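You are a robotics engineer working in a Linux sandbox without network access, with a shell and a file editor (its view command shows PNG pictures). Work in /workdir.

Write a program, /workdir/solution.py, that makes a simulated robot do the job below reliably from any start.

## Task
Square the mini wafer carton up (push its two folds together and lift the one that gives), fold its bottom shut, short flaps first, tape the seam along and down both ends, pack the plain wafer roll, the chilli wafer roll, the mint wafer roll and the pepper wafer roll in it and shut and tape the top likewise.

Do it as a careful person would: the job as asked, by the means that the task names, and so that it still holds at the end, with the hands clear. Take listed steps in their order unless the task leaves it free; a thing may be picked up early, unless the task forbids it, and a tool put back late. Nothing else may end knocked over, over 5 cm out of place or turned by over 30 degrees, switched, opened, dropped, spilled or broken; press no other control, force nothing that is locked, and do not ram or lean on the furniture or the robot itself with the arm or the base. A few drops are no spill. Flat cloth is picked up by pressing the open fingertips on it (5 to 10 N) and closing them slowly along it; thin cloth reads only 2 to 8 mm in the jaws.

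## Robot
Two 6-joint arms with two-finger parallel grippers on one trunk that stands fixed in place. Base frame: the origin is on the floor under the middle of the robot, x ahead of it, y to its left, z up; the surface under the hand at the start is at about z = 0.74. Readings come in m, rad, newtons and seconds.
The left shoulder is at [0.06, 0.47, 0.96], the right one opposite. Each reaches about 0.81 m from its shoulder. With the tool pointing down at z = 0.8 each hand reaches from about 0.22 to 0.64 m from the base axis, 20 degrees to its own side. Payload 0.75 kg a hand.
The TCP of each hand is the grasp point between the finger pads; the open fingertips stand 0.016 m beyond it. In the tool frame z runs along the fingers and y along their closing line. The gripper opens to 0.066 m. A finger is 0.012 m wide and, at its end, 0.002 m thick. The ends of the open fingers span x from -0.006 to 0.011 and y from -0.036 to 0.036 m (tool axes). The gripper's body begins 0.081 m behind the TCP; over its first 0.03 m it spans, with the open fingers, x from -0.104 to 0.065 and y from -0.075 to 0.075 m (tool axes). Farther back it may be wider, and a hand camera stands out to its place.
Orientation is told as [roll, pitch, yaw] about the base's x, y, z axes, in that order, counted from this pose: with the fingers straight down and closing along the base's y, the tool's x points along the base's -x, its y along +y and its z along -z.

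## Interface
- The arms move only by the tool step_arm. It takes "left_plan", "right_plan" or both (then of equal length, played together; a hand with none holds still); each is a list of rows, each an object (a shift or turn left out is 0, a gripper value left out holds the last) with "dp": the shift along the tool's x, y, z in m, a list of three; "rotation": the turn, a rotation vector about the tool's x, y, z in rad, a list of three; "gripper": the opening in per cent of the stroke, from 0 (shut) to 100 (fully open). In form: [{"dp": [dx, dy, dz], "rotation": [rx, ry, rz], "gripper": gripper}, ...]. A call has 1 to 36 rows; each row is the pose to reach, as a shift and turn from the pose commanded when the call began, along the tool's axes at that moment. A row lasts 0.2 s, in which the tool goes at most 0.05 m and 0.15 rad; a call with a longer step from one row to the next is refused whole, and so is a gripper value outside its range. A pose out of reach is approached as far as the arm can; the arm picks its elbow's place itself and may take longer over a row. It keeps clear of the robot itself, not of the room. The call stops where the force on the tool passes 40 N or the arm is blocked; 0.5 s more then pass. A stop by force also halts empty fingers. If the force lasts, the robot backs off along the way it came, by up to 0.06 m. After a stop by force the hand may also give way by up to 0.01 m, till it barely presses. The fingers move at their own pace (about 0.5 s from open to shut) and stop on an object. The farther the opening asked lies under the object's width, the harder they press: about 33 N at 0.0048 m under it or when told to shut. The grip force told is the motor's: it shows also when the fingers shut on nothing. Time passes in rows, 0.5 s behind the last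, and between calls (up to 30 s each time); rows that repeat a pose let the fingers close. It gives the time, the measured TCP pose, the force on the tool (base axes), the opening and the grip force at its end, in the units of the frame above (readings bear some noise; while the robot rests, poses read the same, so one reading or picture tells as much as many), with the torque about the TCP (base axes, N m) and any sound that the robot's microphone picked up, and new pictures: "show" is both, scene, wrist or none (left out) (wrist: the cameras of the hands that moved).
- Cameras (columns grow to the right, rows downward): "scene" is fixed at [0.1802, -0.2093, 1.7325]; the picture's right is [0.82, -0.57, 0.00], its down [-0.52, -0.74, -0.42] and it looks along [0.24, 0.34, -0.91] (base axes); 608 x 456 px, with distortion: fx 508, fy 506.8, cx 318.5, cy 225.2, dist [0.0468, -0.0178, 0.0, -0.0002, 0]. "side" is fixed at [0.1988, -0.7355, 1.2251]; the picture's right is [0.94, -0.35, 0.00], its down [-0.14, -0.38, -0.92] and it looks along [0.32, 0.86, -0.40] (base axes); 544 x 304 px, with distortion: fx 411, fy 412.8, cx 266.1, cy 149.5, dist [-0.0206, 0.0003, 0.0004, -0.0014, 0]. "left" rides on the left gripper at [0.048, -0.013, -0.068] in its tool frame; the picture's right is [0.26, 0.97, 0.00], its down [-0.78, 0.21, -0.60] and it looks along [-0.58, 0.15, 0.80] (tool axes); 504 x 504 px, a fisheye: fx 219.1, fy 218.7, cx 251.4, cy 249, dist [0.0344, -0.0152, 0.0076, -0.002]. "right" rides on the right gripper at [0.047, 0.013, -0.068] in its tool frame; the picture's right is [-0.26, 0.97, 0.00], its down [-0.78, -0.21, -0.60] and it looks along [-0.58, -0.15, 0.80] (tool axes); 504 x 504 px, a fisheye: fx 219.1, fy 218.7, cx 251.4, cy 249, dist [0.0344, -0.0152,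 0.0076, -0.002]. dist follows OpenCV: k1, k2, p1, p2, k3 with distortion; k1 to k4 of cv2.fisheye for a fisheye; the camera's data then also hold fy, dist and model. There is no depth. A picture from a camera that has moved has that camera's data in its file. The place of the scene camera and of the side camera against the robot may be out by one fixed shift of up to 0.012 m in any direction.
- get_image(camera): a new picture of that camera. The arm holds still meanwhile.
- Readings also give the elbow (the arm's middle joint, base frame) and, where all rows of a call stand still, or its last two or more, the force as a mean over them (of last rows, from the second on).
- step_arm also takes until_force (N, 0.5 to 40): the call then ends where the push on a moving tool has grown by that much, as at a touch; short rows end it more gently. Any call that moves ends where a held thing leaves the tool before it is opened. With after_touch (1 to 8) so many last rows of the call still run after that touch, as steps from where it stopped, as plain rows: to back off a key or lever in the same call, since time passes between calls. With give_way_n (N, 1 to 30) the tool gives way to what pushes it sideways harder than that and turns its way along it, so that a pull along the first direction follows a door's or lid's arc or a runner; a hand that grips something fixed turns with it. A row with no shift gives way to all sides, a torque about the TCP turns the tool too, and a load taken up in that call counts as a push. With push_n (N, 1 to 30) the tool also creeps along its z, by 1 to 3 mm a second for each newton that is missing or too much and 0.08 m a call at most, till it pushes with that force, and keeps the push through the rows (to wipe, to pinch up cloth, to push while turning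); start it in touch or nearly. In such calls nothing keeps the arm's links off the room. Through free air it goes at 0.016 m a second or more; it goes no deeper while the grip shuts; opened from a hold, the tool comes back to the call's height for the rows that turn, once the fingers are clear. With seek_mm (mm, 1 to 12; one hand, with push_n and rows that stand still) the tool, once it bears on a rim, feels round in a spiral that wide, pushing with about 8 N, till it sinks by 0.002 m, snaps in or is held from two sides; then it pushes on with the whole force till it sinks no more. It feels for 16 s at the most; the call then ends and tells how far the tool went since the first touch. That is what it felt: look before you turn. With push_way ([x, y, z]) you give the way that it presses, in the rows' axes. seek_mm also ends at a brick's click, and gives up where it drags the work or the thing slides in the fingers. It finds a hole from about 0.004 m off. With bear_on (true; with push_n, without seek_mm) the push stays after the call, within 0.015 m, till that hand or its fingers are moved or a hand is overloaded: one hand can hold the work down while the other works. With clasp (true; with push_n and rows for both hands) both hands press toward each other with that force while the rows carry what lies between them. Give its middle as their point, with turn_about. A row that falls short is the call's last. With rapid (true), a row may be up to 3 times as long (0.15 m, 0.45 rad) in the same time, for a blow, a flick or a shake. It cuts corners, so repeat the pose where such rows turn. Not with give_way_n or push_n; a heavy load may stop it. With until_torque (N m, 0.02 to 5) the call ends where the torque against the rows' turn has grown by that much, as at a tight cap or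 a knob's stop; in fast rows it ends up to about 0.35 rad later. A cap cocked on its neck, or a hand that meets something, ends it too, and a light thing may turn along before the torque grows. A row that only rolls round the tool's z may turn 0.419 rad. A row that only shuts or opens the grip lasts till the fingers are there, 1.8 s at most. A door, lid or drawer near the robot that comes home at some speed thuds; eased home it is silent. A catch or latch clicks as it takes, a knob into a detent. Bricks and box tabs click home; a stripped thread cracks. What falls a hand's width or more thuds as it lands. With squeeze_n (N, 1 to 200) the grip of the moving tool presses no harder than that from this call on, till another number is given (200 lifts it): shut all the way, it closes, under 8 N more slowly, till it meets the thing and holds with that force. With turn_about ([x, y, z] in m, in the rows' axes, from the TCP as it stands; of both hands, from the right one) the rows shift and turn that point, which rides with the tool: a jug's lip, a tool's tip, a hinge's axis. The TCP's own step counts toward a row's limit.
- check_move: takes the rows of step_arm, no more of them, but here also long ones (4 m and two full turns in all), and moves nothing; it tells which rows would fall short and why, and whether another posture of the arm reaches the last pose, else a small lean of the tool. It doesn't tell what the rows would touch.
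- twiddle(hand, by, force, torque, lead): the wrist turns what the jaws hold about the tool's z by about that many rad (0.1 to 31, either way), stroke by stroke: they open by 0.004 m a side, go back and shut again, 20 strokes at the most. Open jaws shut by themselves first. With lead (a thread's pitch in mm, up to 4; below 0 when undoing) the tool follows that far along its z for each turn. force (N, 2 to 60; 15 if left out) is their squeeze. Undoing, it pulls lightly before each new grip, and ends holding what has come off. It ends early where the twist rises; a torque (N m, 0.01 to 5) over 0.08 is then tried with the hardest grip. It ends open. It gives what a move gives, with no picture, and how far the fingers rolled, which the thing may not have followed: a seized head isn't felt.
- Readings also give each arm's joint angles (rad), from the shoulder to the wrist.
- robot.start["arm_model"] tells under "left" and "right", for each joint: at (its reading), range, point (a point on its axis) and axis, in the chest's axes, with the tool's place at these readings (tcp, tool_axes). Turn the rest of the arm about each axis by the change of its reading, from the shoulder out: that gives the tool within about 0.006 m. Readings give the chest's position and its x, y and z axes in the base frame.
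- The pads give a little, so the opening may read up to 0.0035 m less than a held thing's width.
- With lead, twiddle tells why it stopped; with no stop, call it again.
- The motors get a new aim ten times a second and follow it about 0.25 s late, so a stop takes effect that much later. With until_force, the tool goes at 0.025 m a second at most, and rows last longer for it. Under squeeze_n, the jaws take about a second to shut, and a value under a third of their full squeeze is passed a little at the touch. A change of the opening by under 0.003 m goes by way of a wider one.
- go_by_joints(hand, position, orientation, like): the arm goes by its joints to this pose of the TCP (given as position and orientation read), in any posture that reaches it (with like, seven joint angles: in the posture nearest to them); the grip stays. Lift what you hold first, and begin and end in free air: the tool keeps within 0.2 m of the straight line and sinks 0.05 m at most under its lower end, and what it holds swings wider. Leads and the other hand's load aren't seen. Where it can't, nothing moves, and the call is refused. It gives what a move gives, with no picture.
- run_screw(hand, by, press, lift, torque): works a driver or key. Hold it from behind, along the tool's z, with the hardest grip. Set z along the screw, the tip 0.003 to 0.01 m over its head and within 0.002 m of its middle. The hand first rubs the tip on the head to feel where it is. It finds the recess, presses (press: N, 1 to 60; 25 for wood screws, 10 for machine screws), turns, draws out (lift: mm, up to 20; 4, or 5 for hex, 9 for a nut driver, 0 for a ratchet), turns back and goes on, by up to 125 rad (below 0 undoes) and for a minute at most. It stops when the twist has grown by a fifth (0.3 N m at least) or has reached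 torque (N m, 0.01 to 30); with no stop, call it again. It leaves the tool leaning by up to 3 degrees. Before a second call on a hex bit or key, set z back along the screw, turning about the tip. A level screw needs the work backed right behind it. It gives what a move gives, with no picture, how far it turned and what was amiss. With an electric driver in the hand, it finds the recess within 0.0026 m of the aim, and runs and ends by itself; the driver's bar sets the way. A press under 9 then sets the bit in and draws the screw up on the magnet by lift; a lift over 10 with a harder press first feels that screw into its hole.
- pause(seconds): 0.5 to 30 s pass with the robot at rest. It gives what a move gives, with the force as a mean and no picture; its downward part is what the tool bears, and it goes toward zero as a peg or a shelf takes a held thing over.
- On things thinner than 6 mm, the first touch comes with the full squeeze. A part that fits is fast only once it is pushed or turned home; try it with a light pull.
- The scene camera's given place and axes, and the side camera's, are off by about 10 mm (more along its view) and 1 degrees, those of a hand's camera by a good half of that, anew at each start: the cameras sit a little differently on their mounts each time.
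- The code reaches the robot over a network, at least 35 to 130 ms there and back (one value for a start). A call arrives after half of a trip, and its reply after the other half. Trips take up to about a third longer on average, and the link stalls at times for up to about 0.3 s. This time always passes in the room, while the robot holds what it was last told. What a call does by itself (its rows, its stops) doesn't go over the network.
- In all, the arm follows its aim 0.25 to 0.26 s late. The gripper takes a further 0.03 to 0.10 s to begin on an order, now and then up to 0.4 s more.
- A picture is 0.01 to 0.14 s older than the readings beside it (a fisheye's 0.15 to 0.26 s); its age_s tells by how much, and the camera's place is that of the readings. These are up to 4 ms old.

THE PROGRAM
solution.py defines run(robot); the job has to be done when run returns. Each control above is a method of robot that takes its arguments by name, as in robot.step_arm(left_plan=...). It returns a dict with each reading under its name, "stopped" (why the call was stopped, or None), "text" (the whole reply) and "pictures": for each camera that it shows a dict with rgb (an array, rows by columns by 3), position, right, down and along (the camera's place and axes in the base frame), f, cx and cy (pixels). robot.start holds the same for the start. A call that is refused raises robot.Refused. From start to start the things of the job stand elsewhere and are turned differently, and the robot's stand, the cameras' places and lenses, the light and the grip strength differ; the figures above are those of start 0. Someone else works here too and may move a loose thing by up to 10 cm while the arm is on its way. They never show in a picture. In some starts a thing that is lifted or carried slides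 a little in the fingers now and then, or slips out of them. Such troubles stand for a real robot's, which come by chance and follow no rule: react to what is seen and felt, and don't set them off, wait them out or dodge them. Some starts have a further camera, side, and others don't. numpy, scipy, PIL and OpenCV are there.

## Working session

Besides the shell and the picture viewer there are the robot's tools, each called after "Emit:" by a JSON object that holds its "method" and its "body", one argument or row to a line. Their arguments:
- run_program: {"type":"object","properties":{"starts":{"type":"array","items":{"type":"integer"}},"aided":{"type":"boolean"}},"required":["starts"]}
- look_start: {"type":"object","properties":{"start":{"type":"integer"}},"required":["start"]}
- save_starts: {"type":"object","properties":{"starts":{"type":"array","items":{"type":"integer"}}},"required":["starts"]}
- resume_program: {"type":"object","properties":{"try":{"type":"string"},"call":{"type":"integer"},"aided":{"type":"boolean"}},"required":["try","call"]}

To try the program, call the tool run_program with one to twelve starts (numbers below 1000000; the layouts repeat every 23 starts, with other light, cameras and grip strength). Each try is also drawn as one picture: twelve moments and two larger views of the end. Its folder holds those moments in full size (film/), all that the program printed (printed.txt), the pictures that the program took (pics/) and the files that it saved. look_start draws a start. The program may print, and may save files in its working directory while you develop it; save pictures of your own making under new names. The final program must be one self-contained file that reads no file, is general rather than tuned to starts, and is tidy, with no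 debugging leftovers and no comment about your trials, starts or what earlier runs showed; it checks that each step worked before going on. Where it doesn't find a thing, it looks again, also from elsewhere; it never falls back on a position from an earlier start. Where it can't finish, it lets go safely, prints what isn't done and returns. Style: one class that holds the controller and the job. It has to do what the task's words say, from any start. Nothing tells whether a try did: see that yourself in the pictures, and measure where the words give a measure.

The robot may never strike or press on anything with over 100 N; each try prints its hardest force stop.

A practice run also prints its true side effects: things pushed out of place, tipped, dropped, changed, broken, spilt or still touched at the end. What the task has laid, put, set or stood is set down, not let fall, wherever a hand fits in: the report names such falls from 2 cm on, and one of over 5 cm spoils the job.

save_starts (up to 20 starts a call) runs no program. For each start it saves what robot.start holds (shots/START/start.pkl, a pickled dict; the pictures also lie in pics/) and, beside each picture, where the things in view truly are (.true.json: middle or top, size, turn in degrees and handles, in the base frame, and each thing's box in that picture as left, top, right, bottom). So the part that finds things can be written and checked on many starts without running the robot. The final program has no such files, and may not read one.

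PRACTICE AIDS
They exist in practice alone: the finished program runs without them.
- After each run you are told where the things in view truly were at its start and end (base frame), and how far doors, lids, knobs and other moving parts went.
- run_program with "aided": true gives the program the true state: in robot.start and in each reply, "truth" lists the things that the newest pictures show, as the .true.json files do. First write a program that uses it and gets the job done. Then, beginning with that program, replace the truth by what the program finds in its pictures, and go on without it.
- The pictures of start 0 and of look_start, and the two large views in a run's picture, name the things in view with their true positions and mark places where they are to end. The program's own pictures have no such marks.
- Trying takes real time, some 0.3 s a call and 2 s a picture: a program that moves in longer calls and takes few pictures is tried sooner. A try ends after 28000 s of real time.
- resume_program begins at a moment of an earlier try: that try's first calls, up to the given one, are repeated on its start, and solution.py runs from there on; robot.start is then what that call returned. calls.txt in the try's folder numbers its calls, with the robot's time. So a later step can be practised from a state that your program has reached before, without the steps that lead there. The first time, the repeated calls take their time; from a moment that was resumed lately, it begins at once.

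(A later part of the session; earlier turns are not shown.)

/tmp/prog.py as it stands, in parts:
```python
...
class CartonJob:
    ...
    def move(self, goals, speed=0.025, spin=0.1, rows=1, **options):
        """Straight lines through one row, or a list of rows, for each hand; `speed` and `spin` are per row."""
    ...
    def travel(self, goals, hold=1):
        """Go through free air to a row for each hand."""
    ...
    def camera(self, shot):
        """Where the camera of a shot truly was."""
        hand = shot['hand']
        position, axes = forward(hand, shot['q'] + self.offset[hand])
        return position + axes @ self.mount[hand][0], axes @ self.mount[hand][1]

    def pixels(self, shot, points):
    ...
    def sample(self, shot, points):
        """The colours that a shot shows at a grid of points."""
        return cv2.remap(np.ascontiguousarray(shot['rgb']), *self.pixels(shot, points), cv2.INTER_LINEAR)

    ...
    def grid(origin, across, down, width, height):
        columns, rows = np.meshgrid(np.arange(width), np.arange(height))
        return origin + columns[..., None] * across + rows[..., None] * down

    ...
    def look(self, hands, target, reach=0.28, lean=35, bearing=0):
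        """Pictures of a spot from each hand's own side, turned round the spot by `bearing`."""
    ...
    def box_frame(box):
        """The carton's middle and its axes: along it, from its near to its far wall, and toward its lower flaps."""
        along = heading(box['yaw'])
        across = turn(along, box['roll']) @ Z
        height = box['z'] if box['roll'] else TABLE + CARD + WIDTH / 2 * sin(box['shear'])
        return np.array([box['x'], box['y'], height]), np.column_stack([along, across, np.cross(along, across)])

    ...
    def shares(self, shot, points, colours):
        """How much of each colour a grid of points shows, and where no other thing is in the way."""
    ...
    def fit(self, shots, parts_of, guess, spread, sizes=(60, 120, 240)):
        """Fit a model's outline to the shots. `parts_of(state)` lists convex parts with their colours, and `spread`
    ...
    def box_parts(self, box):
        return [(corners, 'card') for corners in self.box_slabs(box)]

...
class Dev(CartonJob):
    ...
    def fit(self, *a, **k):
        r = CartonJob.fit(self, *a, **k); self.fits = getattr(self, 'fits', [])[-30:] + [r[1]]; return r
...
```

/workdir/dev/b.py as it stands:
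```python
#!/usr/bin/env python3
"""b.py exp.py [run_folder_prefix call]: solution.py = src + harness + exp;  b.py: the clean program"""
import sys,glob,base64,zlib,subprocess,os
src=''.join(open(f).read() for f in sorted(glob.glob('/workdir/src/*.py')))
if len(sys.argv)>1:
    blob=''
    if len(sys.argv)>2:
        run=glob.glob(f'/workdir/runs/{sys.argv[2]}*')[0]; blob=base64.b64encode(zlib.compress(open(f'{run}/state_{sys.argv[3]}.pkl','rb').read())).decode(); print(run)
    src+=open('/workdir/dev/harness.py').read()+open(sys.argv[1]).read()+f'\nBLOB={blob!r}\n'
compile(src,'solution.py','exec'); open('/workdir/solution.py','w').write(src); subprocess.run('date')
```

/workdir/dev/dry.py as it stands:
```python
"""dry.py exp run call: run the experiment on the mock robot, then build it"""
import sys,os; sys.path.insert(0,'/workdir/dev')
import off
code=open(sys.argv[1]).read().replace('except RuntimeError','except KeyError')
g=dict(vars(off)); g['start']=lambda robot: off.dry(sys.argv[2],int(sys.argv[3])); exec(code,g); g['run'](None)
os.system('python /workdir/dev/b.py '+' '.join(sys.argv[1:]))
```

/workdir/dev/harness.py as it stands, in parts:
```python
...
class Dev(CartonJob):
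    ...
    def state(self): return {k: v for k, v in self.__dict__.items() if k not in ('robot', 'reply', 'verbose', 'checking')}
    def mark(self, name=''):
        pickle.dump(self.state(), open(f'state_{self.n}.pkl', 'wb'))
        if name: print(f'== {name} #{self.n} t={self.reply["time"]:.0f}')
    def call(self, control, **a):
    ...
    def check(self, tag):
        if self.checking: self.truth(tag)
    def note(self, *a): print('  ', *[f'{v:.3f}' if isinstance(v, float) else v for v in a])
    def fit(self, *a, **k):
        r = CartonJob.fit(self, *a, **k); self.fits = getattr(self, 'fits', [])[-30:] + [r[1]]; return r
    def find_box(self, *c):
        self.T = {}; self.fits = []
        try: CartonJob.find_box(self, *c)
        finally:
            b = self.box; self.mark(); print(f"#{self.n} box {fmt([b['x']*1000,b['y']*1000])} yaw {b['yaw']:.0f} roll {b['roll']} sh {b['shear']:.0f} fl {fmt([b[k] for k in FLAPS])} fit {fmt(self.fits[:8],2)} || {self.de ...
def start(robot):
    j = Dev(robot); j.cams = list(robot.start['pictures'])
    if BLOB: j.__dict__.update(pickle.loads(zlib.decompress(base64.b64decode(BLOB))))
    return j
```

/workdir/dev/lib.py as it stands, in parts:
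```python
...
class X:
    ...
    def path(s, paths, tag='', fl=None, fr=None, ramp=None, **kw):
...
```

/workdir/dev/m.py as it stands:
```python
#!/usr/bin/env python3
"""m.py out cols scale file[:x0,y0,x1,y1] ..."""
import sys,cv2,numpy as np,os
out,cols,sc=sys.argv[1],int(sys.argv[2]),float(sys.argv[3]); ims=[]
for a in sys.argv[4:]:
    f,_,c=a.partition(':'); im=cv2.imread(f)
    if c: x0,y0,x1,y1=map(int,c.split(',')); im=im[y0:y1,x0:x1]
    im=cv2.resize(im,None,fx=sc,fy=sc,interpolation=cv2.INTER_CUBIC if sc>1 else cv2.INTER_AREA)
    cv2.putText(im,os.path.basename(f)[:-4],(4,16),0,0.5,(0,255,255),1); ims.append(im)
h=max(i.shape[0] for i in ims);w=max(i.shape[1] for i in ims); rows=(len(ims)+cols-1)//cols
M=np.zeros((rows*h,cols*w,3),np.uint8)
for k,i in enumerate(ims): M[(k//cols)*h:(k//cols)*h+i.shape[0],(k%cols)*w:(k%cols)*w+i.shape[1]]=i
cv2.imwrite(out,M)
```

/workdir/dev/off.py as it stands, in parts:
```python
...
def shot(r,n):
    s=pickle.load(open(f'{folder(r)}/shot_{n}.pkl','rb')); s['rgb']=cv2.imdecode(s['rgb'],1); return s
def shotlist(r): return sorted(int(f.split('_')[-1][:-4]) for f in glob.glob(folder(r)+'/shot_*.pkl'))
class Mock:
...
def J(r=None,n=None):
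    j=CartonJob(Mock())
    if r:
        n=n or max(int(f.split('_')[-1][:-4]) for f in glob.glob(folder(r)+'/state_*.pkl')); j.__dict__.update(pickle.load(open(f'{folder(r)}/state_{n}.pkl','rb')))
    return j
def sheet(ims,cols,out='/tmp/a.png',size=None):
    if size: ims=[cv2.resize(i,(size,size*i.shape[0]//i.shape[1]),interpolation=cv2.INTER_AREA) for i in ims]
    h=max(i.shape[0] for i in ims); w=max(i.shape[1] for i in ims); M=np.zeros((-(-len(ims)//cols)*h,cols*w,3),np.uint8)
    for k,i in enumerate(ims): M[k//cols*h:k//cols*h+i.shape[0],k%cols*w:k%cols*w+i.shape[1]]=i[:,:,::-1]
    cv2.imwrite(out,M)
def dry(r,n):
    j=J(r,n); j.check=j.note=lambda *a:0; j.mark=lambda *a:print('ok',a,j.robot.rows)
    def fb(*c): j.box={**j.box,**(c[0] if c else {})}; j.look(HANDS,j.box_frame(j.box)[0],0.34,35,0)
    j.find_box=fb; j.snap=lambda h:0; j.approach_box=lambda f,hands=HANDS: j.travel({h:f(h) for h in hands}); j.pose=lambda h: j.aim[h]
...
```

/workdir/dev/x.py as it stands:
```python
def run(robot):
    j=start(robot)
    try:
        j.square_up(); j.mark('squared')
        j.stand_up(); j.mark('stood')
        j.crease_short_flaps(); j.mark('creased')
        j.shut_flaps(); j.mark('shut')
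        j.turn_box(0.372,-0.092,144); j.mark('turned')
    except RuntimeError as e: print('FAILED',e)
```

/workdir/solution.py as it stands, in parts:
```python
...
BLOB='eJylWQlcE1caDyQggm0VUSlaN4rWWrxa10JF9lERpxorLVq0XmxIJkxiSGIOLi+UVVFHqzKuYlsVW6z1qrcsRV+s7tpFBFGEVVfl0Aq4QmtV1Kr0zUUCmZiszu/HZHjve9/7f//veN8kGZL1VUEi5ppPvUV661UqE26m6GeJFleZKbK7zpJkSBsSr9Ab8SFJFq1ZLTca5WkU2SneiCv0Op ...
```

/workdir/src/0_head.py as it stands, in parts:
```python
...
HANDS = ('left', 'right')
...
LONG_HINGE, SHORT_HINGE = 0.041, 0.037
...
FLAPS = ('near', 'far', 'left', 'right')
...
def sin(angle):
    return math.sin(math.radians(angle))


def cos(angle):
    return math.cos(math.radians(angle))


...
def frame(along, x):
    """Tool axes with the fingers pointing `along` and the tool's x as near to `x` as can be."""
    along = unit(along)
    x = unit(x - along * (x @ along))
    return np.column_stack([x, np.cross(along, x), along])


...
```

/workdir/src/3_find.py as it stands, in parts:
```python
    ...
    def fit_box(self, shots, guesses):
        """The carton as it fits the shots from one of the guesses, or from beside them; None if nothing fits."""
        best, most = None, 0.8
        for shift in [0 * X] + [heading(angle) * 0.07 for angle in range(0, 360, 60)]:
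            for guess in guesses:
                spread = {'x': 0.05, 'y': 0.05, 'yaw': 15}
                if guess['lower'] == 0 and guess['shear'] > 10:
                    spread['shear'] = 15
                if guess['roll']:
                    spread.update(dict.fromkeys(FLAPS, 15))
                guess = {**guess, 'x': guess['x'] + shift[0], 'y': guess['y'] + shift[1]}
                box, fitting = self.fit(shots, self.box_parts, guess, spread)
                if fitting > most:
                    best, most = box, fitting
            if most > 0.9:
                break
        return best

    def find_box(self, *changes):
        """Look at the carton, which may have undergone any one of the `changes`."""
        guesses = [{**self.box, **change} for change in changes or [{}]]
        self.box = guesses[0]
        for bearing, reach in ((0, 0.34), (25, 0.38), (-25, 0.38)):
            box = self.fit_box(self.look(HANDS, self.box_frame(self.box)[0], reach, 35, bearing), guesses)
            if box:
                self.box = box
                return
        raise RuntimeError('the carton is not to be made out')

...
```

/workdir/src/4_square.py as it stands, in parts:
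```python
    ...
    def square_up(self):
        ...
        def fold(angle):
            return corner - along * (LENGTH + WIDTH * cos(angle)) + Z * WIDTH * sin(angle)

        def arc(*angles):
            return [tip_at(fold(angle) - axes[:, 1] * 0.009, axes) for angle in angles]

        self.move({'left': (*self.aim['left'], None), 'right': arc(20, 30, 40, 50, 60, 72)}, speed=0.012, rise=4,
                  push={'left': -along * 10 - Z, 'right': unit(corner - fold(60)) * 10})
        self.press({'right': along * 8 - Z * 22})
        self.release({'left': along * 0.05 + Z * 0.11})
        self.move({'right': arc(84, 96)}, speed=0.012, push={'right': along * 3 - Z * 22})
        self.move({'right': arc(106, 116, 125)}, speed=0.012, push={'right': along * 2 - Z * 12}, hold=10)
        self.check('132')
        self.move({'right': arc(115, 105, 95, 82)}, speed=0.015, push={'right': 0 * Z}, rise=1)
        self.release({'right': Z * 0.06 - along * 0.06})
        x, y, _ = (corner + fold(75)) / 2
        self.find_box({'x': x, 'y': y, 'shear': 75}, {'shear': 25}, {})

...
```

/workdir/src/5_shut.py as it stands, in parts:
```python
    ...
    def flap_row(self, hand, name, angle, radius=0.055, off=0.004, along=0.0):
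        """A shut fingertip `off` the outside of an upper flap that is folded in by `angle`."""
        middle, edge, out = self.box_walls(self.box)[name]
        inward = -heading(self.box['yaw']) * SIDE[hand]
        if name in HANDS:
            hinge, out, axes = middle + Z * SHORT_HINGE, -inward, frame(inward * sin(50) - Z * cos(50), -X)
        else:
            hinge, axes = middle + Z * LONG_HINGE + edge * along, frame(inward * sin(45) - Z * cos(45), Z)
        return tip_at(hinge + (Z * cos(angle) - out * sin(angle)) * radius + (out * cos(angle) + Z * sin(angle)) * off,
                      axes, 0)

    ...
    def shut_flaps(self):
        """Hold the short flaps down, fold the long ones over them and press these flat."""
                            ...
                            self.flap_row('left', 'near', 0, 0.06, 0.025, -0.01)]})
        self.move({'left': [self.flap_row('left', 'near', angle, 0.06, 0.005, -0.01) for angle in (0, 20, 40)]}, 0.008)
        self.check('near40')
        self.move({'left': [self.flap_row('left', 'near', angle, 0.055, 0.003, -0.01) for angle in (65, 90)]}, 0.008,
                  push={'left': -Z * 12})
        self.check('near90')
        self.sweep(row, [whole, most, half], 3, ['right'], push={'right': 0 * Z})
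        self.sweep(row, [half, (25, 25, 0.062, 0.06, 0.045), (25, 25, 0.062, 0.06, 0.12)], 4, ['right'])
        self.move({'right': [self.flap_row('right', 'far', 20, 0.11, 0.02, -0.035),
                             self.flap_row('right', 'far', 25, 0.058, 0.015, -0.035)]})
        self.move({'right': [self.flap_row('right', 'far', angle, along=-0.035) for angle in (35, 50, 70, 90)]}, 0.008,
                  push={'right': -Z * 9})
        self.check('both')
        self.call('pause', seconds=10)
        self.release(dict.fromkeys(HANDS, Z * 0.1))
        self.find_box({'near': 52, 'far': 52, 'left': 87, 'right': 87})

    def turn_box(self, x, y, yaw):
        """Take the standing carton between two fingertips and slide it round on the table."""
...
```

```bash
cd /workdir && python - <<'E'
p='/workdir/dev/harness.py'; s=open(p).read()
s=s[:s.index('def start(robot):')]+'''def start(robot):
    if not BLOB:
        j = Dev(robot); j.cams = list(robot.start['pictures']); return j
    j = Dev.__new__(Dev); j.robot = robot; j.__dict__.update(pickle.loads(zlib.decompress(base64.b64decode(BLOB))))
    j.reply = {**getattr(j, 'lastreply', {}), **robot.start}
    return j
'''
s=s.replace("    def mark(self, name=''):\n","    def mark(self, name=''):\n        self.lastreply = {k: v for k, v in self.reply.items() if k not in ('pictures', 'truth')}\n")
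open(p,'w').write(s)
E
python dev/b.py dev/x.py 065_start1 48
```

```text
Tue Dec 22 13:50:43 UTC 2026
/workdir/runs/065_start1
```

Emit:
{"method": "resume_program", "body": {
  "try": "065_start1",
  "call": 48,
  "aided": true
}}

```text
start 1: the program ran to its end; ended at 274 s after 83 calls; force stops 0; side effects: none; picture: runs/067_start1/film.png
truly, at the start (base frame, m): mini wafer carton middle [0.432, 0.033, 0.742], turned -88.0 degrees; plain wafer roll middle [0.285, 0.288, 0.765], turned -98.0 degrees; mini wafer carton inside top [0.398, 0.031, 0.816], turned -88.0 degrees; chilli wafer roll middle [0.394, 0.282, 0.765], turned -91.0 degrees; mint wafer roll middle [0.472, 0.322, 0.765], turned -102.0 degrees; pepper wafer roll middle [0.559, 0.294, 0.765], turned -103.0 degrees; mini wafer carton front bottom flap middle [0.355, 0.03, 0.742], turned to 0.0 degrees (shut 90.0, open 0.0); mini wafer carton left bottom flap middle [0.357, 0.077, 0.748], turned to 0.0 degrees (shut 90.0, open 0.0); mini wafer carton back bottom flap middle [0.36, -0.115, 0.751], turned to 0.0 degrees (shut 90.0, open 0.0); mini wafer carton left wall middle [0.431, 0.08, 0.748], turned to 2.0 degrees (shut 90.0, open 0.0); mini wafer carton right bottom flap middle [0.366, -0.163, 0.744], turned to -0.0 degrees (shut 90.0, open 0.0); mini wafer carton back wall middle [0.438, -0.112, 0.751], turned to 178.0 degrees (shut 90.0, open 0.0); mini wafer carton front top flap middle [0.51, 0.035, 0.742], turned to 0.0 degrees (shut 90.0, open 0.0); mini wafer carton left top flap middle [0.504, 0.083, 0.748], turned to 0.0 degrees (shut 90.0, open 0.0); mini wafer carton back top flap middle [0.515, -0.109, 0.751], turned to 0.0 degrees (shut 90.0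, open 0.0); red tape gun middle [0.434, -0.326, 0.769], turned 10.0 degrees
truly, at the end (base frame, m): mini wafer carton middle [0.296, -0.039, 0.854], turned -105.0 degrees; plain wafer roll middle [0.285, 0.288, 0.765], turned -98.0 degrees; mini wafer carton inside top [0.368, -0.059, 0.889], turned -105.0 degrees; chilli wafer roll middle [0.394, 0.282, 0.765], turned -91.0 degrees; mint wafer roll middle [0.472, 0.322, 0.765], turned -102.0 degrees; pepper wafer roll middle [0.559, 0.294, 0.765], turned -103.0 degrees; mini wafer carton back bottom flap middle [0.421, -0.068, 0.925], turned to 34.6 degrees (shut 90.0, open 0.0); mini wafer carton right bottom flap middle [0.345, -0.138, 0.892], turned to 88.6 degrees (shut 90.0, open 0.0); mini wafer carton left bottom flap middle [0.392, 0.025, 0.892], turned to 88.0 degrees (shut 90.0, open 0.0); mini wafer carton left wall middle [0.4, 0.061, 0.854], turned to 92.1 degrees (shut 90.0, open 0.0); mini wafer carton right wall middle [0.336, -0.174, 0.854], turned to 92.1 degrees (shut 90.0, open 0.0); mini wafer carton front bottom flap middle [0.324, -0.047, 0.917], turned to 52.6 degrees (shut 90.0, open 0.0); mini wafer carton back wall middle [0.441, -0.073, 0.854], turned to 87.9 degrees (shut 90.0, open 0.0); mini wafer carton left top flap middle [0.4, 0.061, 0.78], turned to 0.0 degrees (shut 90.0, open 0.0); red tape gun middle [0.434, -0.326, 0.769], turned 10.0 degrees; mini wafer carton right top flap middle [0.336, -0.174, 0.78], turned to -0.0 degrees (shut 90.0, open 0.0)
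truly, parts that move: mini wafer carton front bottom flap turns from 90 (shut) to 0 (open) degrees: 0 at the start, -1.5 to 90.3 on the way, 52.6 at the end; mini wafer carton left bottom flap turns from 90 (shut) to 0 (open) degrees: 0 at the start, 0 to 107 on the way, 88 at the end; mini wafer carton back bottom flap turns from 90 (shut) to 0 (open) degrees: 0 at the start, -1.5 to 61 on the way, 34.6 at the end; mini wafer carton left wall turns from 90 (shut) to 0 (open) degrees: 2 at the start, 2 to 135 on the way, 92.1 at the end; mini wafer carton right bottom flap turns from 90 (shut) to 0 (open) degrees: -0 at the start, -0 to 104.9 on the way, 88.6 at the end; mini wafer carton back wall turns from 90 (shut) to 0 (open) degrees: 178 at the start, 45 to 178 on the way, 87.9 at the end; mini wafer carton front top flap turns from 90 (shut) to 0 (open) degrees: 0 at the start, 0 to 6.7 on the way, 1.7 at the end; mini wafer carton left top flap turns from 90 (shut) to 0 (open) degrees: 0 at the start, 0 to 0 on the way, 0 at the end
   approach 0.001 0.91826695
#63 132 wall 135 bot 0/0/0/-0 top 0/?/0/-0 c=378,46,808 yaw -90 tilt 4
#68 box 369,10 yaw 90 roll 0 sh 85 fl 0,0,0,0 fit 0.89,0.89,0.19,0.89,0.34,0.10,0.89,0.89 || wall 84 bot ?/0/0/-0 top ?/0/0/-0 c=373,10,816 yaw -90 tilt 0
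== squared #68 t=145
   approach 0.001 0.8855286
#76 lifted wall 84 bot 0/0/0/-0 top ?/0/0/-0 c=370,-21,900 yaw -90 tilt 0
#79 rolled wall 84 bot 0/0/0/-0 top ?/0/0/-0 c=370,-51,900 yaw -91 tilt 89
#85 box 369,-51 yaw 90 roll 90 sh 84 fl 0,1,-2,-1 fit 0.79,0.19,0.66,0.15,0.70,0.25,0.70,0.21 || wall 84 bot 0/0/0/-0 top ?/?/0/-0 c=372,-52,854 yaw -90 tilt 90
== stood #85 t=180
   approach 0.001 0.90719
#92 creased wall 87 bot -2/-2/106/105 top ?/0/0/-0 c=375,-53,854 yaw -91 tilt 90
#96 box 372,-52 yaw 89 roll 90 sh 87 fl -1,-1,53,62 fit 0.90 || wall 87 bot -2/-2/58/57 top ?/?/0/-0 c=374,-53,854 yaw -91 tilt 90
== creased #96 t=204
   approach 0.001 0.8342334
#103 short wall 87 bot -2/-2/107/100 top 1/?/0/-0 c=375,-53,854 yaw -91 tilt 90
#106 far wall 87 bot -2/59/107/92 top 3/?/0/-0 c=372,-54,854 yaw -91 tilt 90
#111 near40 wall 92 bot 24/61/89/92 top 3/-1/?/-0 c=382,-54,854 yaw -96 tilt 90
#114 near90 wall 92 bot 73/61/89/92 top 3/-2/?/-0 c=382,-54,854 yaw -96 tilt 90
#120 both wall 92 bot 90/44/90/90 top 6/-3/?/-0 c=383,-56,854 yaw -100 tilt 90
#131 box 372,-52 yaw 89 roll 90 sh 87 fl 52,52,87,87 fit 0.78,0.75,0.75,0.78,0.64,0.78,0.75,0.73 || wall 92 bot 53/35/88/89 top 2/?/0/-0 c=368,-56,854 yaw -105 tilt 90
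FAILED the carton is not to be made out
```

```bash
cd /workdir && cat >> dev/off.py <<'E'
def overlay(j,s,parts,scale=1.5,crop=None):
    im=cv2.resize(s['rgb'],None,fx=scale,fy=scale,interpolation=cv2.INTER_CUBIC); allp=[]
    for P,c in parts:
        E=[(a,b) for a in range(8) for b in range(a) if bin(a^b).count('1')==1] if len(P)==8 else [(i,(i+1)%len(P)) for i in range(len(P))]
        for a,b in E:
            u,v=j.pixels(s,P[a]+np.linspace(0,1,8)[:,None]*(P[b]-P[a])); q=(np.c_[u,v]+0.5)*scale-0.5; allp.append(q)
            cv2.polylines(im,[np.round(q*16).astype(np.int32)],False,(0,255,0),1,cv2.LINE_AA,4)
    q=np.vstack(allp); lo=np.clip(q.min(0)-25,0,None).astype(int); hi=(q.max(0)+25).astype(int)
    return im[lo[1]:hi[1],lo[0]:hi[0]]
def classes(j,s,centre,radius,colours=('card',),n=400):
    place=j.camera(s)[0]; ax=frame(centre-place,np.cross(centre-place,Z)); f=n/2*np.linalg.norm(centre-place)/radius; st=ax[:,:2].T/f
    g=j.grid(place+ax[:,2]-st.sum(0)*n/2,*st,n,n); sh,k=j.shares(s,g,colours)
    c=np.zeros((n,n,3)); c[...,:len(colours)]=sh*255; c[k==0]=(0,0,160)
    return np.hstack([j.sample(s,g),c.astype(np.uint8)])
E
sed -n '/#11[1-9]\|#120\|#12[1-3]/p' runs/067_start1/moves.txt; cat > /tmp/a.py <<'E'
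import sys,time; sys.path.insert(0,'dev')
from off import *
r='067'; print(shotlist(r)); ims=[]
for n,st in ((67,68),(81,85),(82,85),(124,96),(125,96),(95,96)):
    j=J(r,st); ims.append(classes(j,shot(r,n),j.box_frame(j.box)[0],0.22,n=370))
sheet(ims,2)
E
python /tmp/a.py; ls runs/067_start1/pics | tail -22
```

```text
#112 shut_flaps |l 339,-63,908 e=-13,-4,10 F=-7,2,21 g=0/22 
#115 shut_flaps |r 426,-132,914 e=4,-2,5 F=-1,-3,5 g=61/0 
#116 shut_flaps |r 421,-190,1025 e=-1,0,-2 F=-1,0,-2 g=62/0 
#117 shut_flaps |r 433,-92,954 e=-1,0,-0 F=1,-0,2 g=0/25 
#118 shut_flaps |r 415,-96,934 e=23,-5,34 F=13,-2,33 g=0/24 
#122 shut_flaps |l 355,-58,1002 e=2,-0,4 F=-1,1,-2 g=0/23 |r 388,-93,998 e=-2,-2,-1 F=-1,-1,-1 g=0/24 
#123 travel |l 375,103,1066 e=-0,0,-1 F=3,-3,0 g=66/0 |r 379,-204,1055 e=-0,0,-2 F=3,2,1 g=66/0 
[50, 51, 67, 68, 70, 71, 84, 85, 87, 88, 95, 96, 98, 99, 124, 125, 127, 128, 130, 131]
134_side.json
134_side.png
136_scene.json
136_scene.png
137_side.json
137_side.png
142_scene.json
142_scene.png
143_side.json
143_side.png
148_left.json
148_left.png
149_right.json
149_right.png
151_left.json
151_left.png
152_right.json
152_right.png
155_left.json
155_left.png
156_right.json
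156_right.pngTraceback (most recent call last):
  File "/tmp/a.py", line 5, in <module>
    j=J(r,st); ims.append(classes(j,shot(r,n),j.box_frame(j.box)[0],0.22,n=370))
                                    ~~~~^^^^^
  File "/workdir/dev/off.py", line 7, in shot
    s=pickle.load(open(f'{folder(r)}/shot_{n}.pkl','rb')); s['rgb']=cv2.imdecode(s['rgb'],1); return s
                  ~~~~^^^^^^^^^^^^^^^^^^^^^^^^^^^^^^^^^^
FileNotFoundError: [Errno 2] No such file or directory: '/workdir/runs/067_start1/shot_81.pkl'
```

View /tmp/a.png

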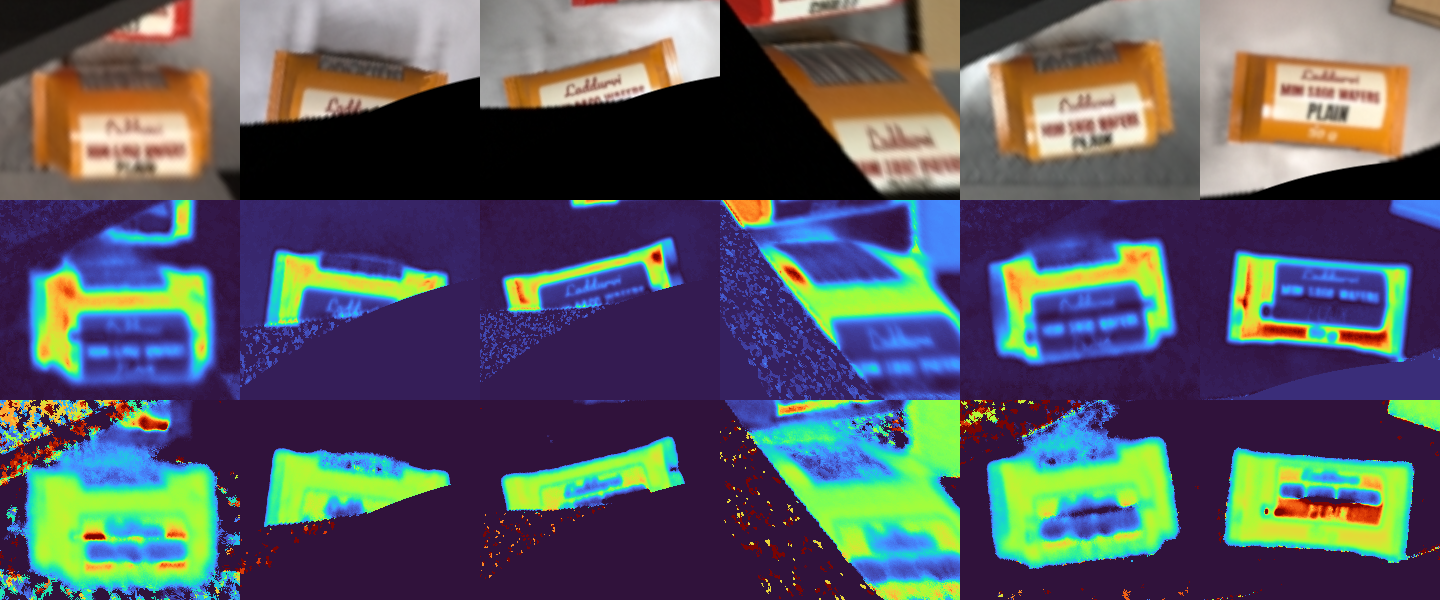

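```bash
cd /workdir && sed -i 's/(81,85),(82,85)/(84,85),(85,85)/; s/n=370/n=300/' /tmp/a.py && python /tmp/a.py && python dev/m.py /tmp/b.png 3 1.5 runs/067_start1/pics/13[4]_side.png:150,20,450,280 runs/067_start1/pics/137_side.png:150,20,450,280 runs/067_start1/pics/143_side.png:150,20,450,280
```

```text
[50, 51, 67, 68, 70, 71, 84, 85, 87, 88, 95, 96, 98, 99, 124, 125, 127, 128, 130, 131][ WARN:0@0.008] global loadsave.cpp:275 findDecoder imread_('runs/067_start1/pics/13[4]_side.png'): can't open/read file: check file path/integrity
Traceback (most recent call last):
  File "/workdir/dev/m.py", line 7, in <module>
    if c: x0,y0,x1,y1=map(int,c.split(',')); im=im[y0:y1,x0:x1]
                                                ~~^^^^^^^^^^^^^
TypeError: 'NoneType' object is not subscriptable
```

```bash
cd /workdir && python dev/m.py /tmp/b.png 3 1.5 runs/067_start1/pics/{134,137,143}_side.png:150,20,450,280
```

```text
(no output)
```

View /tmp/a.png

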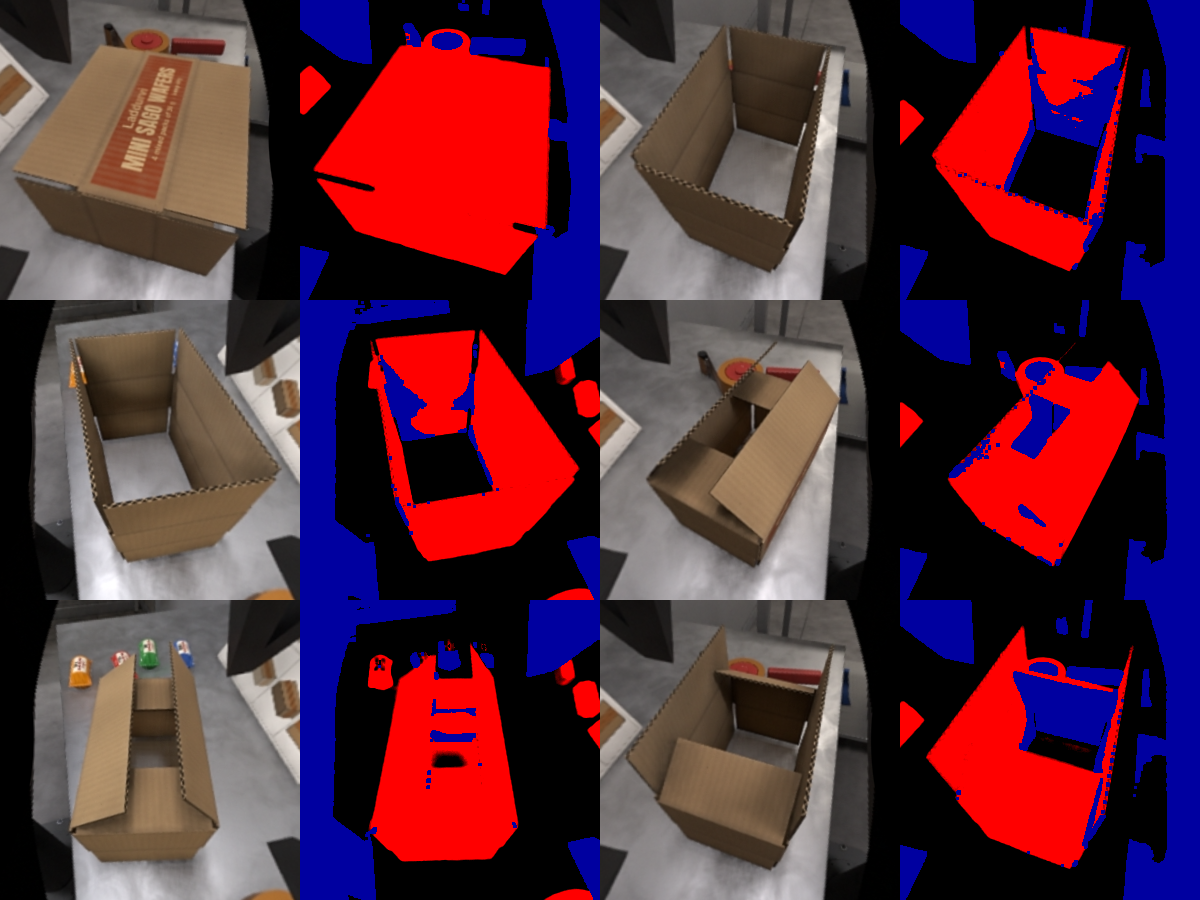

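View /tmp/b.png

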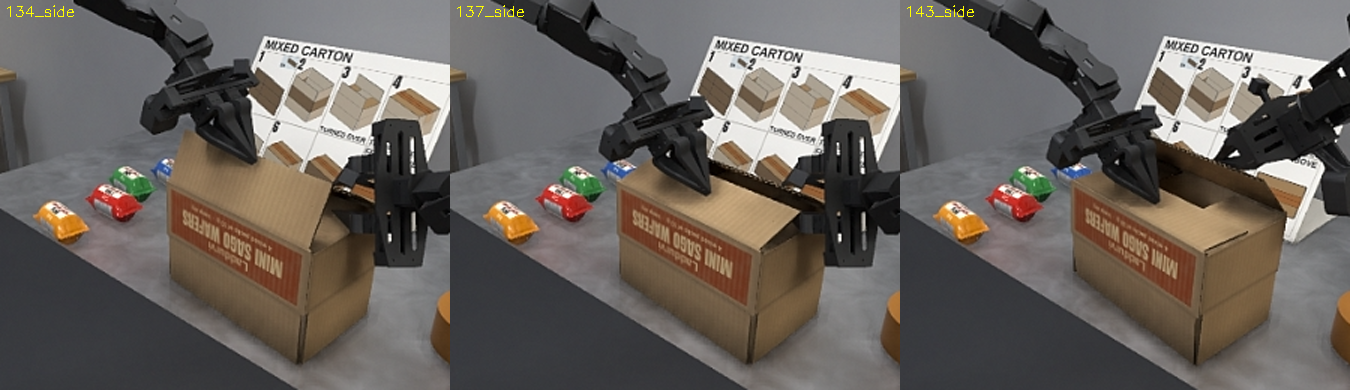

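```bash
cd /workdir && python dev/m.py /tmp/b.png 2 4 runs/067_start1/pics/142_scene.png:230,230,420,400 runs/067_start1/pics/143_side.png:260,80,450,250
```

```text
(no output)
```

View /tmp/b.png

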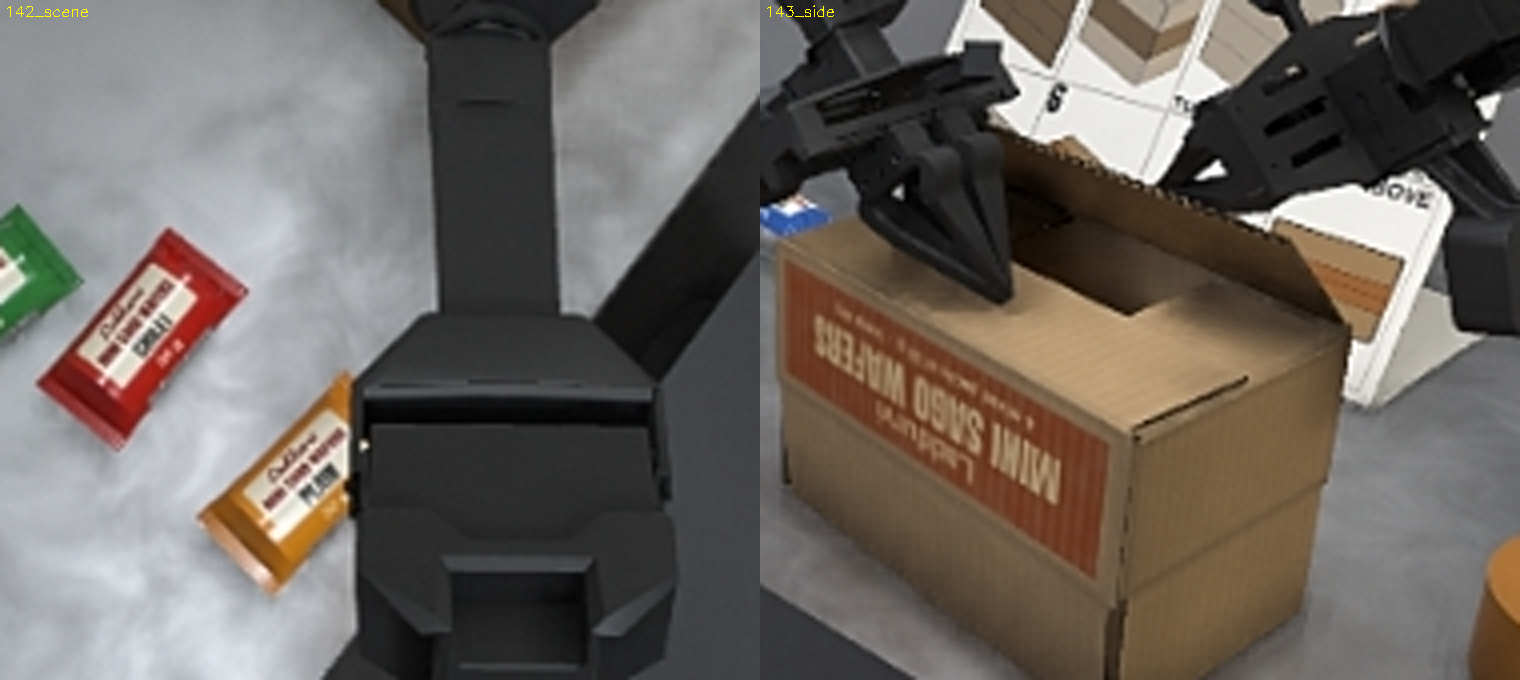

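```bash
cd /workdir && cat > /tmp/a.py <<'E'
import sys,time; sys.path.insert(0,'dev')
from off import *
r='067'; ims=[]
for ns,st,ch in (((84,85),85,{}),((124,125),96,dict(near=52,far=52,left=87,right=87)),((67,68),68,{})):
    j=J(r,st); S=[shot(r,n) for n in ns]
    g={**j.box,**ch}; sp=dict(x=.05,y=.05,yaw=15,shear=15,**(dict.fromkeys(FLAPS,15) if g['roll'] else {}))
    b,a=j.fit(S,j.box_parts,g,sp); print({k:round(float(v),3) for k,v in b.items()},a)
    ims+=[overlay(j,s,j.box_parts(b),2) for s in S]
sheet(ims,3)
E
python /tmp/a.py
```

```text
{'x': 0.369, 'y': -0.051, 'z': 0.854, 'yaw': 90.081, 'roll': 90.0, 'shear': 84.327, 'lower': 0.0, 'near': 0.359, 'far': 0.523, 'left': -1.659, 'right': -0.475} 0.8039729
{'x': 0.365, 'y': -0.056, 'z': 0.854, 'yaw': 74.84, 'roll': 90.0, 'shear': 91.796, 'lower': 0.0, 'near': 54.368, 'far': 49.385, 'left': 86.696, 'right': 86.184} 0.7803401
{'x': 0.369, 'y': 0.01, 'z': 0.74, 'yaw': 90.127, 'roll': 0.0, 'shear': 84.537, 'lower': 0.0, 'near': 0.0, 'far': 0.0, 'left': 0.0, 'right': 0.0} 0.8929794
```

View /tmp/a.png

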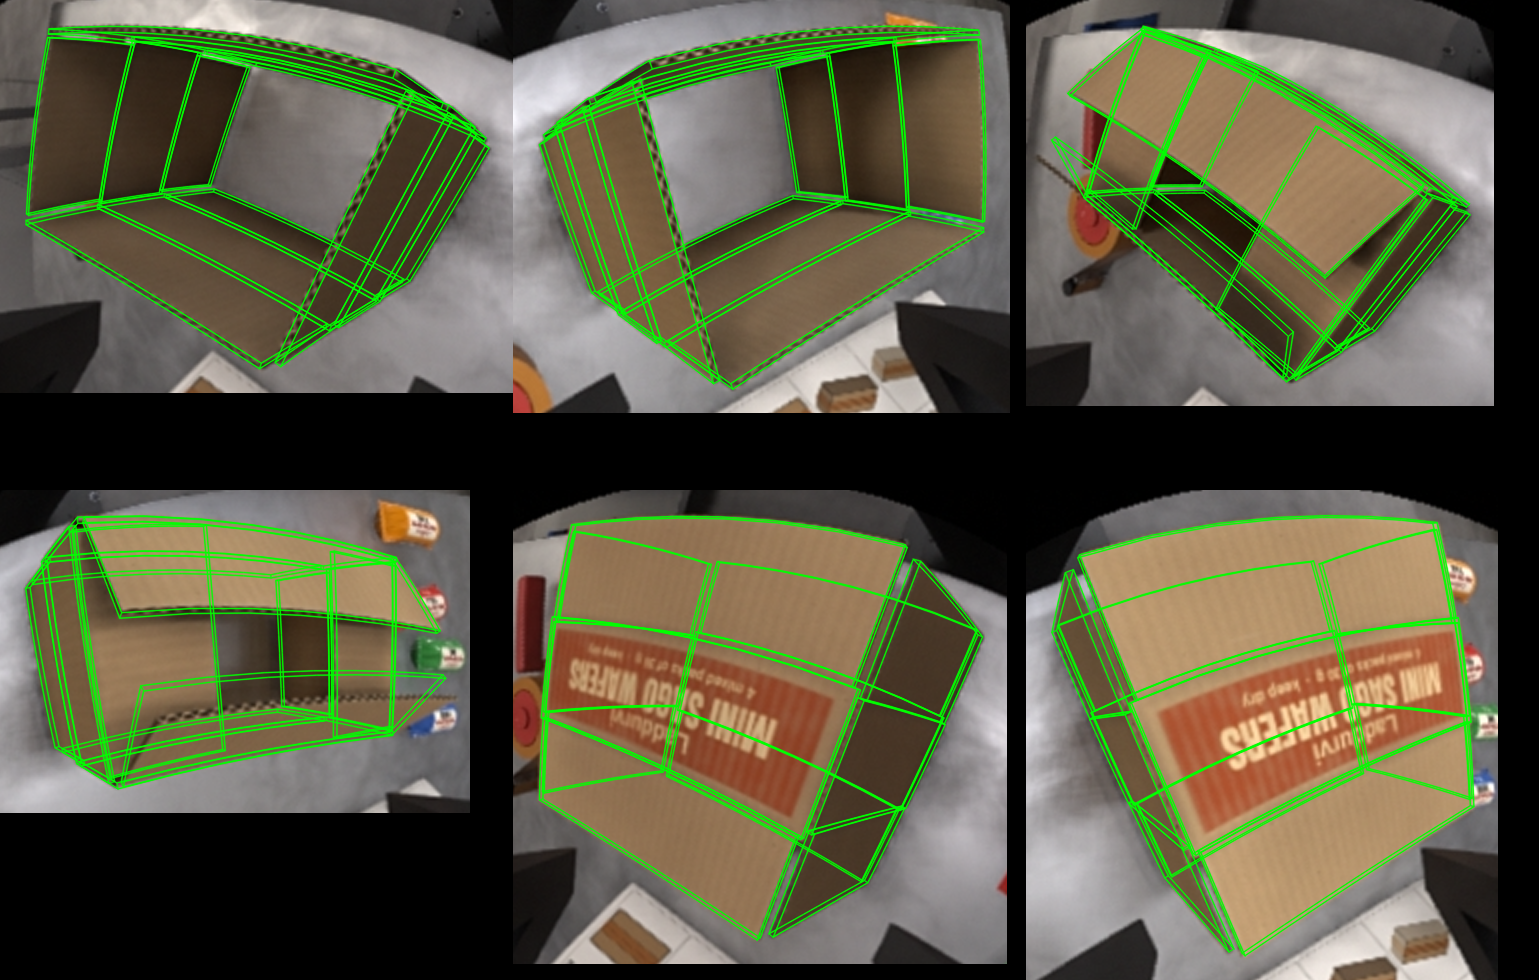

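```bash
cd /workdir && python - <<'E'
p='/workdir/src/3_find.py'; s=open(p).read()
s=s.replace("best, most = None, 0.8","best, most = None, 0.62").replace("if most > 0.9:","if most > 0.75:")
s=s.replace("def find_box(self, *changes):","def find_box(self, *changes, hands=HANDS):").replace("self.look(HANDS, self.box_frame(self.box)[0], reach","self.look(hands, self.box_frame(self.box)[0], reach")
open(p,'w').write(s)
p='/workdir/src/5_shut.py'; s=open(p).read()
s=s.replace("""            hinge, axes = middle + Z * LONG_HINGE + edge * along, frame(inward * sin(45) - Z * cos(45), Z)
""","""            upright = Z * cos(18) + out * sin(18)
            hinge, axes = middle + Z * LONG_HINGE + edge * along, frame(inward * sin(40) - upright * cos(40), upright)
""")
s=s.replace("""        self.move({'right': [self.flap_row('right', 'far', 20, 0.11, 0.02, -0.035),
                             self.flap_row('right', 'far', 25, 0.058, 0.015, -0.035)]})
        self.move({'right': [self.flap_row('right', 'far', angle, along=-0.035) for angle in (35, 50, 70, 90)]}, 0.008,
""","""        self.find_box({'near': 90, 'far': 30, 'left': 90, 'right': 90, 'shear': 91}, hands=['right'])
        self.travel({'right': self.flap_row('right', 'far', 25, 0.11, 0.03, -0.03)})
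        self.move({'right': self.flap_row('right', 'far', 25, 0.058, 0.012, -0.03)})
        self.move({'right': [self.flap_row('right', 'far', angle, along=-0.03) for angle in (35, 50, 70, 90)]}, 0.008,
""")
open(p,'w').write(s)
p='/workdir/src/4_square.py'; s=open(p).read()
s=s.replace("arc(106, 116, 125)","arc(106, 115, 122)").replace("fold(75)","fold(83)").replace("'shear': 75","'shear': 83")
for t in ("132","lifted","rolled"): s=s.replace(f"        self.check('{t}')\n","")
open(p,'w').write(s)
p='/workdir/dev/harness.py'; s=open(p).read()
s=s.replace("def find_box(self, *c):","def find_box(self, *c, **k):").replace("CartonJob.find_box(self, *c)","CartonJob.find_box(self, *c, **k)").replace("[b[k] for k in FLAPS]","[b[f] for f in FLAPS]").replace("self.fits[:8]","self.fits[:4]")
s=s.replace("isinstance(v, float)","isinstance(v, (float, np.floating))")
open(p,'w').write(s)
p='/workdir/dev/off.py'; s=open(p).read()
s=s.replace("def fb(*c): j.box={**j.box,**(c[0] if c else {})}; j.look(HANDS,","def fb(*c,hands=HANDS): j.box={**j.box,**(c[0] if c else {})}; j.look(hands,")
open(p,'w').write(s)
E
cat > dev/x.py <<'E'
def run(robot):
    j=start(robot)
    try:
        j.shut_flaps(); j.mark('shut')
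        j.turn_box(0.372,-0.092,144); j.mark('turned')
    except RuntimeError as e: print('FAILED',e)
E
python dev/dry.py dev/x.py 067_start1 96; grep -n "" runs/067_start1/calls.txt | sed -n '1,3p;46,52p'
```

```text
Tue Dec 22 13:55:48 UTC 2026
/workdir/runs/067_start1
ok ('shut',) 167
ok ('turned',) 236
1:1 3.2 s step_arm
2:2 4.0 s go_by_joints
3:3 4.8 s go_by_joints
46:46 113.3 s step_arm
47:47 113.4 s get_image
48:48 113.5 s get_image
49:49 115.3 s step_arm
50:50 115.4 s get_image
51:51 115.5 s get_image
52:52 117.4 s step_arm
```

Emit:
{"method": "resume_program", "body": {
  "try": "067_start1",
  "call": 96,
  "aided": true
}}

```text
start 1: the program ran to its end; ended at 280 s after 41 calls; force stops 0; side effects: none; picture: runs/068_start1/film.png
truly, at the start (base frame, m): mini wafer carton middle [0.432, 0.033, 0.742], turned -88.0 degrees; plain wafer roll middle [0.285, 0.288, 0.765], turned -98.0 degrees; mini wafer carton inside top [0.398, 0.031, 0.816], turned -88.0 degrees; chilli wafer roll middle [0.394, 0.282, 0.765], turned -91.0 degrees; mint wafer roll middle [0.472, 0.322, 0.765], turned -102.0 degrees; pepper wafer roll middle [0.559, 0.294, 0.765], turned -103.0 degrees; mini wafer carton front bottom flap middle [0.355, 0.03, 0.742], turned to 0.0 degrees (shut 90.0, open 0.0); mini wafer carton left bottom flap middle [0.357, 0.077, 0.748], turned to 0.0 degrees (shut 90.0, open 0.0); mini wafer carton back bottom flap middle [0.36, -0.115, 0.751], turned to 0.0 degrees (shut 90.0, open 0.0); mini wafer carton left wall middle [0.431, 0.08, 0.748], turned to 2.0 degrees (shut 90.0, open 0.0); mini wafer carton right bottom flap middle [0.366, -0.163, 0.744], turned to -0.0 degrees (shut 90.0, open 0.0); mini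 wafer carton back wall middle [0.438, -0.112, 0.751], turned to 178.0 degrees (shut 90.0, open 0.0); mini wafer carton front top flap middle [0.51, 0.035, 0.742], turned to 0.0 degrees (shut 90.0, open 0.0); mini wafer carton left top flap middle [0.504, 0.083, 0.748], turned to 0.0 degrees (shut 90.0, open 0.0); mini wafer carton back top flap middle [0.515, -0.109, 0.751], turned to 0.0 degrees (shut 90.0, open 0.0); red tape gun middle [0.434, -0.326, 0.769], turned 10.0 degrees
truly, at the end (base frame, m): mini wafer carton middle [0.331, -0.151, 0.854], turned -36.0 degrees; plain wafer roll middle [0.285, 0.288, 0.765], turned -98.0 degrees; mini wafer carton inside top [0.375, -0.091, 0.889], turned -36.0 degrees; chilli wafer roll middle [0.394, 0.282, 0.765], turned -91.0 degrees; mint wafer roll middle [0.472, 0.322, 0.765], turned -102.0 degrees; pepper wafer roll middle [0.559, 0.294, 0.765], turned -103.0 degrees; mini wafer carton front bottom flap middle [0.348, -0.127, 0.917], turned to 51.9 degrees (shut 90.0, open 0.0); mini wafer carton back bottom flap middle [0.402, -0.054, 0.917], turned to 51.9 degrees (shut 90.0, open 0.0); mini wafer carton right bottom flap middle [0.444, -0.141, 0.893], turned to 87.0 degrees (shut 90.0, open 0.0); mini wafer carton left bottom flap middle [0.306, -0.041, 0.893], turned to 87.0 degrees (shut 90.0, open 0.0); mini wafer carton back wall middle [0.419, -0.031, 0.854], turned to 90.1 degrees (shut 90.0, open 0.0); mini wafer carton right wall middle [0.474, -0.162, 0.854], turned to 89.9 degrees (shut 90.0, open 0.0); mini wafer carton left wall middle [0.277, -0.019, 0.854], turned to 89.9 degrees (shut 90.0, open 0.0); mini wafer carton front top flap middle [0.331, -0.151, 0.776], turned to 0.4 degrees (shut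 90.0, open 0.0); mini wafer carton right top flap middle [0.473, -0.163, 0.78], turned to -0.0 degrees (shut 90.0, open 0.0); red tape gun middle [0.434, -0.326, 0.769], turned 10.0 degrees
truly, parts that move: mini wafer carton front bottom flap turns from 90 (shut) to 0 (open) degrees: 0 at the start, -1.5 to 90.3 on the way, 51.9 at the end; mini wafer carton left bottom flap turns from 90 (shut) to 0 (open) degrees: 0 at the start, 0 to 107 on the way, 87 at the end; mini wafer carton back bottom flap turns from 90 (shut) to 0 (open) degrees: 0 at the start, -1.5 to 90.3 on the way, 51.9 at the end; mini wafer carton left wall turns from 90 (shut) to 0 (open) degrees: 2 at the start, 2 to 135 on the way, 89.9 at the end; mini wafer carton right bottom flap turns from 90 (shut) to 0 (open) degrees: -0 at the start, -0 to 104.9 on the way, 87 at the end; mini wafer carton back wall turns from 90 (shut) to 0 (open) degrees: 178 at the start, 45 to 178 on the way, 90.1 at the end; mini wafer carton front top flap turns from 90 (shut) to 0 (open) degrees: 0 at the start, -0.5 to 3.3 on the way, 0.4 at the end; mini wafer carton left top flap turns from 90 (shut) to 0 (open) degrees: 0 at the start, 0 to 0 on the way, 0 at the end
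   approach 0.001 0.772
#103 short wall 87 bot -2/-2/107/100 top 2/?/0/-0 c=374,-53,854 yaw -91 tilt 90
#106 far wall 87 bot -2/58/107/92 top 3/?/0/-0 c=372,-54,854 yaw -91 tilt 90
#111 near40 wall 92 bot 18/61/89/92 top 2/-1/?/-0 c=383,-55,855 yaw -96 tilt 90
#114 near90 wall 92 bot 74/61/89/92 top 2/-1/?/-0 c=384,-56,854 yaw -97 tilt 90
#118 box 385,-56 yaw 83 roll 90 sh 92 fl 87,33,90,82 fit 0.78 || wall 91 bot 90/34/90/90 top -0/2/?/-0 c=388,-54,854 yaw -97 tilt 90
#123 both wall 91 bot 90/90/90/90 top -0/2/?/-0 c=388,-54,854 yaw -97 tilt 90
#128 box 385,-53 yaw 83 roll 90 sh 90 fl 53,52,83,69 fit 0.86 || wall 90 bot 52/52/87/87 top ?/?/0/-0 c=388,-53,854 yaw -97 tilt 90
== shut #128 t=261
   approach 0.000 0.794
#137 box 371,-90 yaw 144 roll 90 sh 90 fl 52,53,85,82 fit 0.82 || wall 90 bot 52/52/87/87 top 0/?/?/-0 c=375,-91,854 yaw -36 tilt 90
== turned #137 t=279
```

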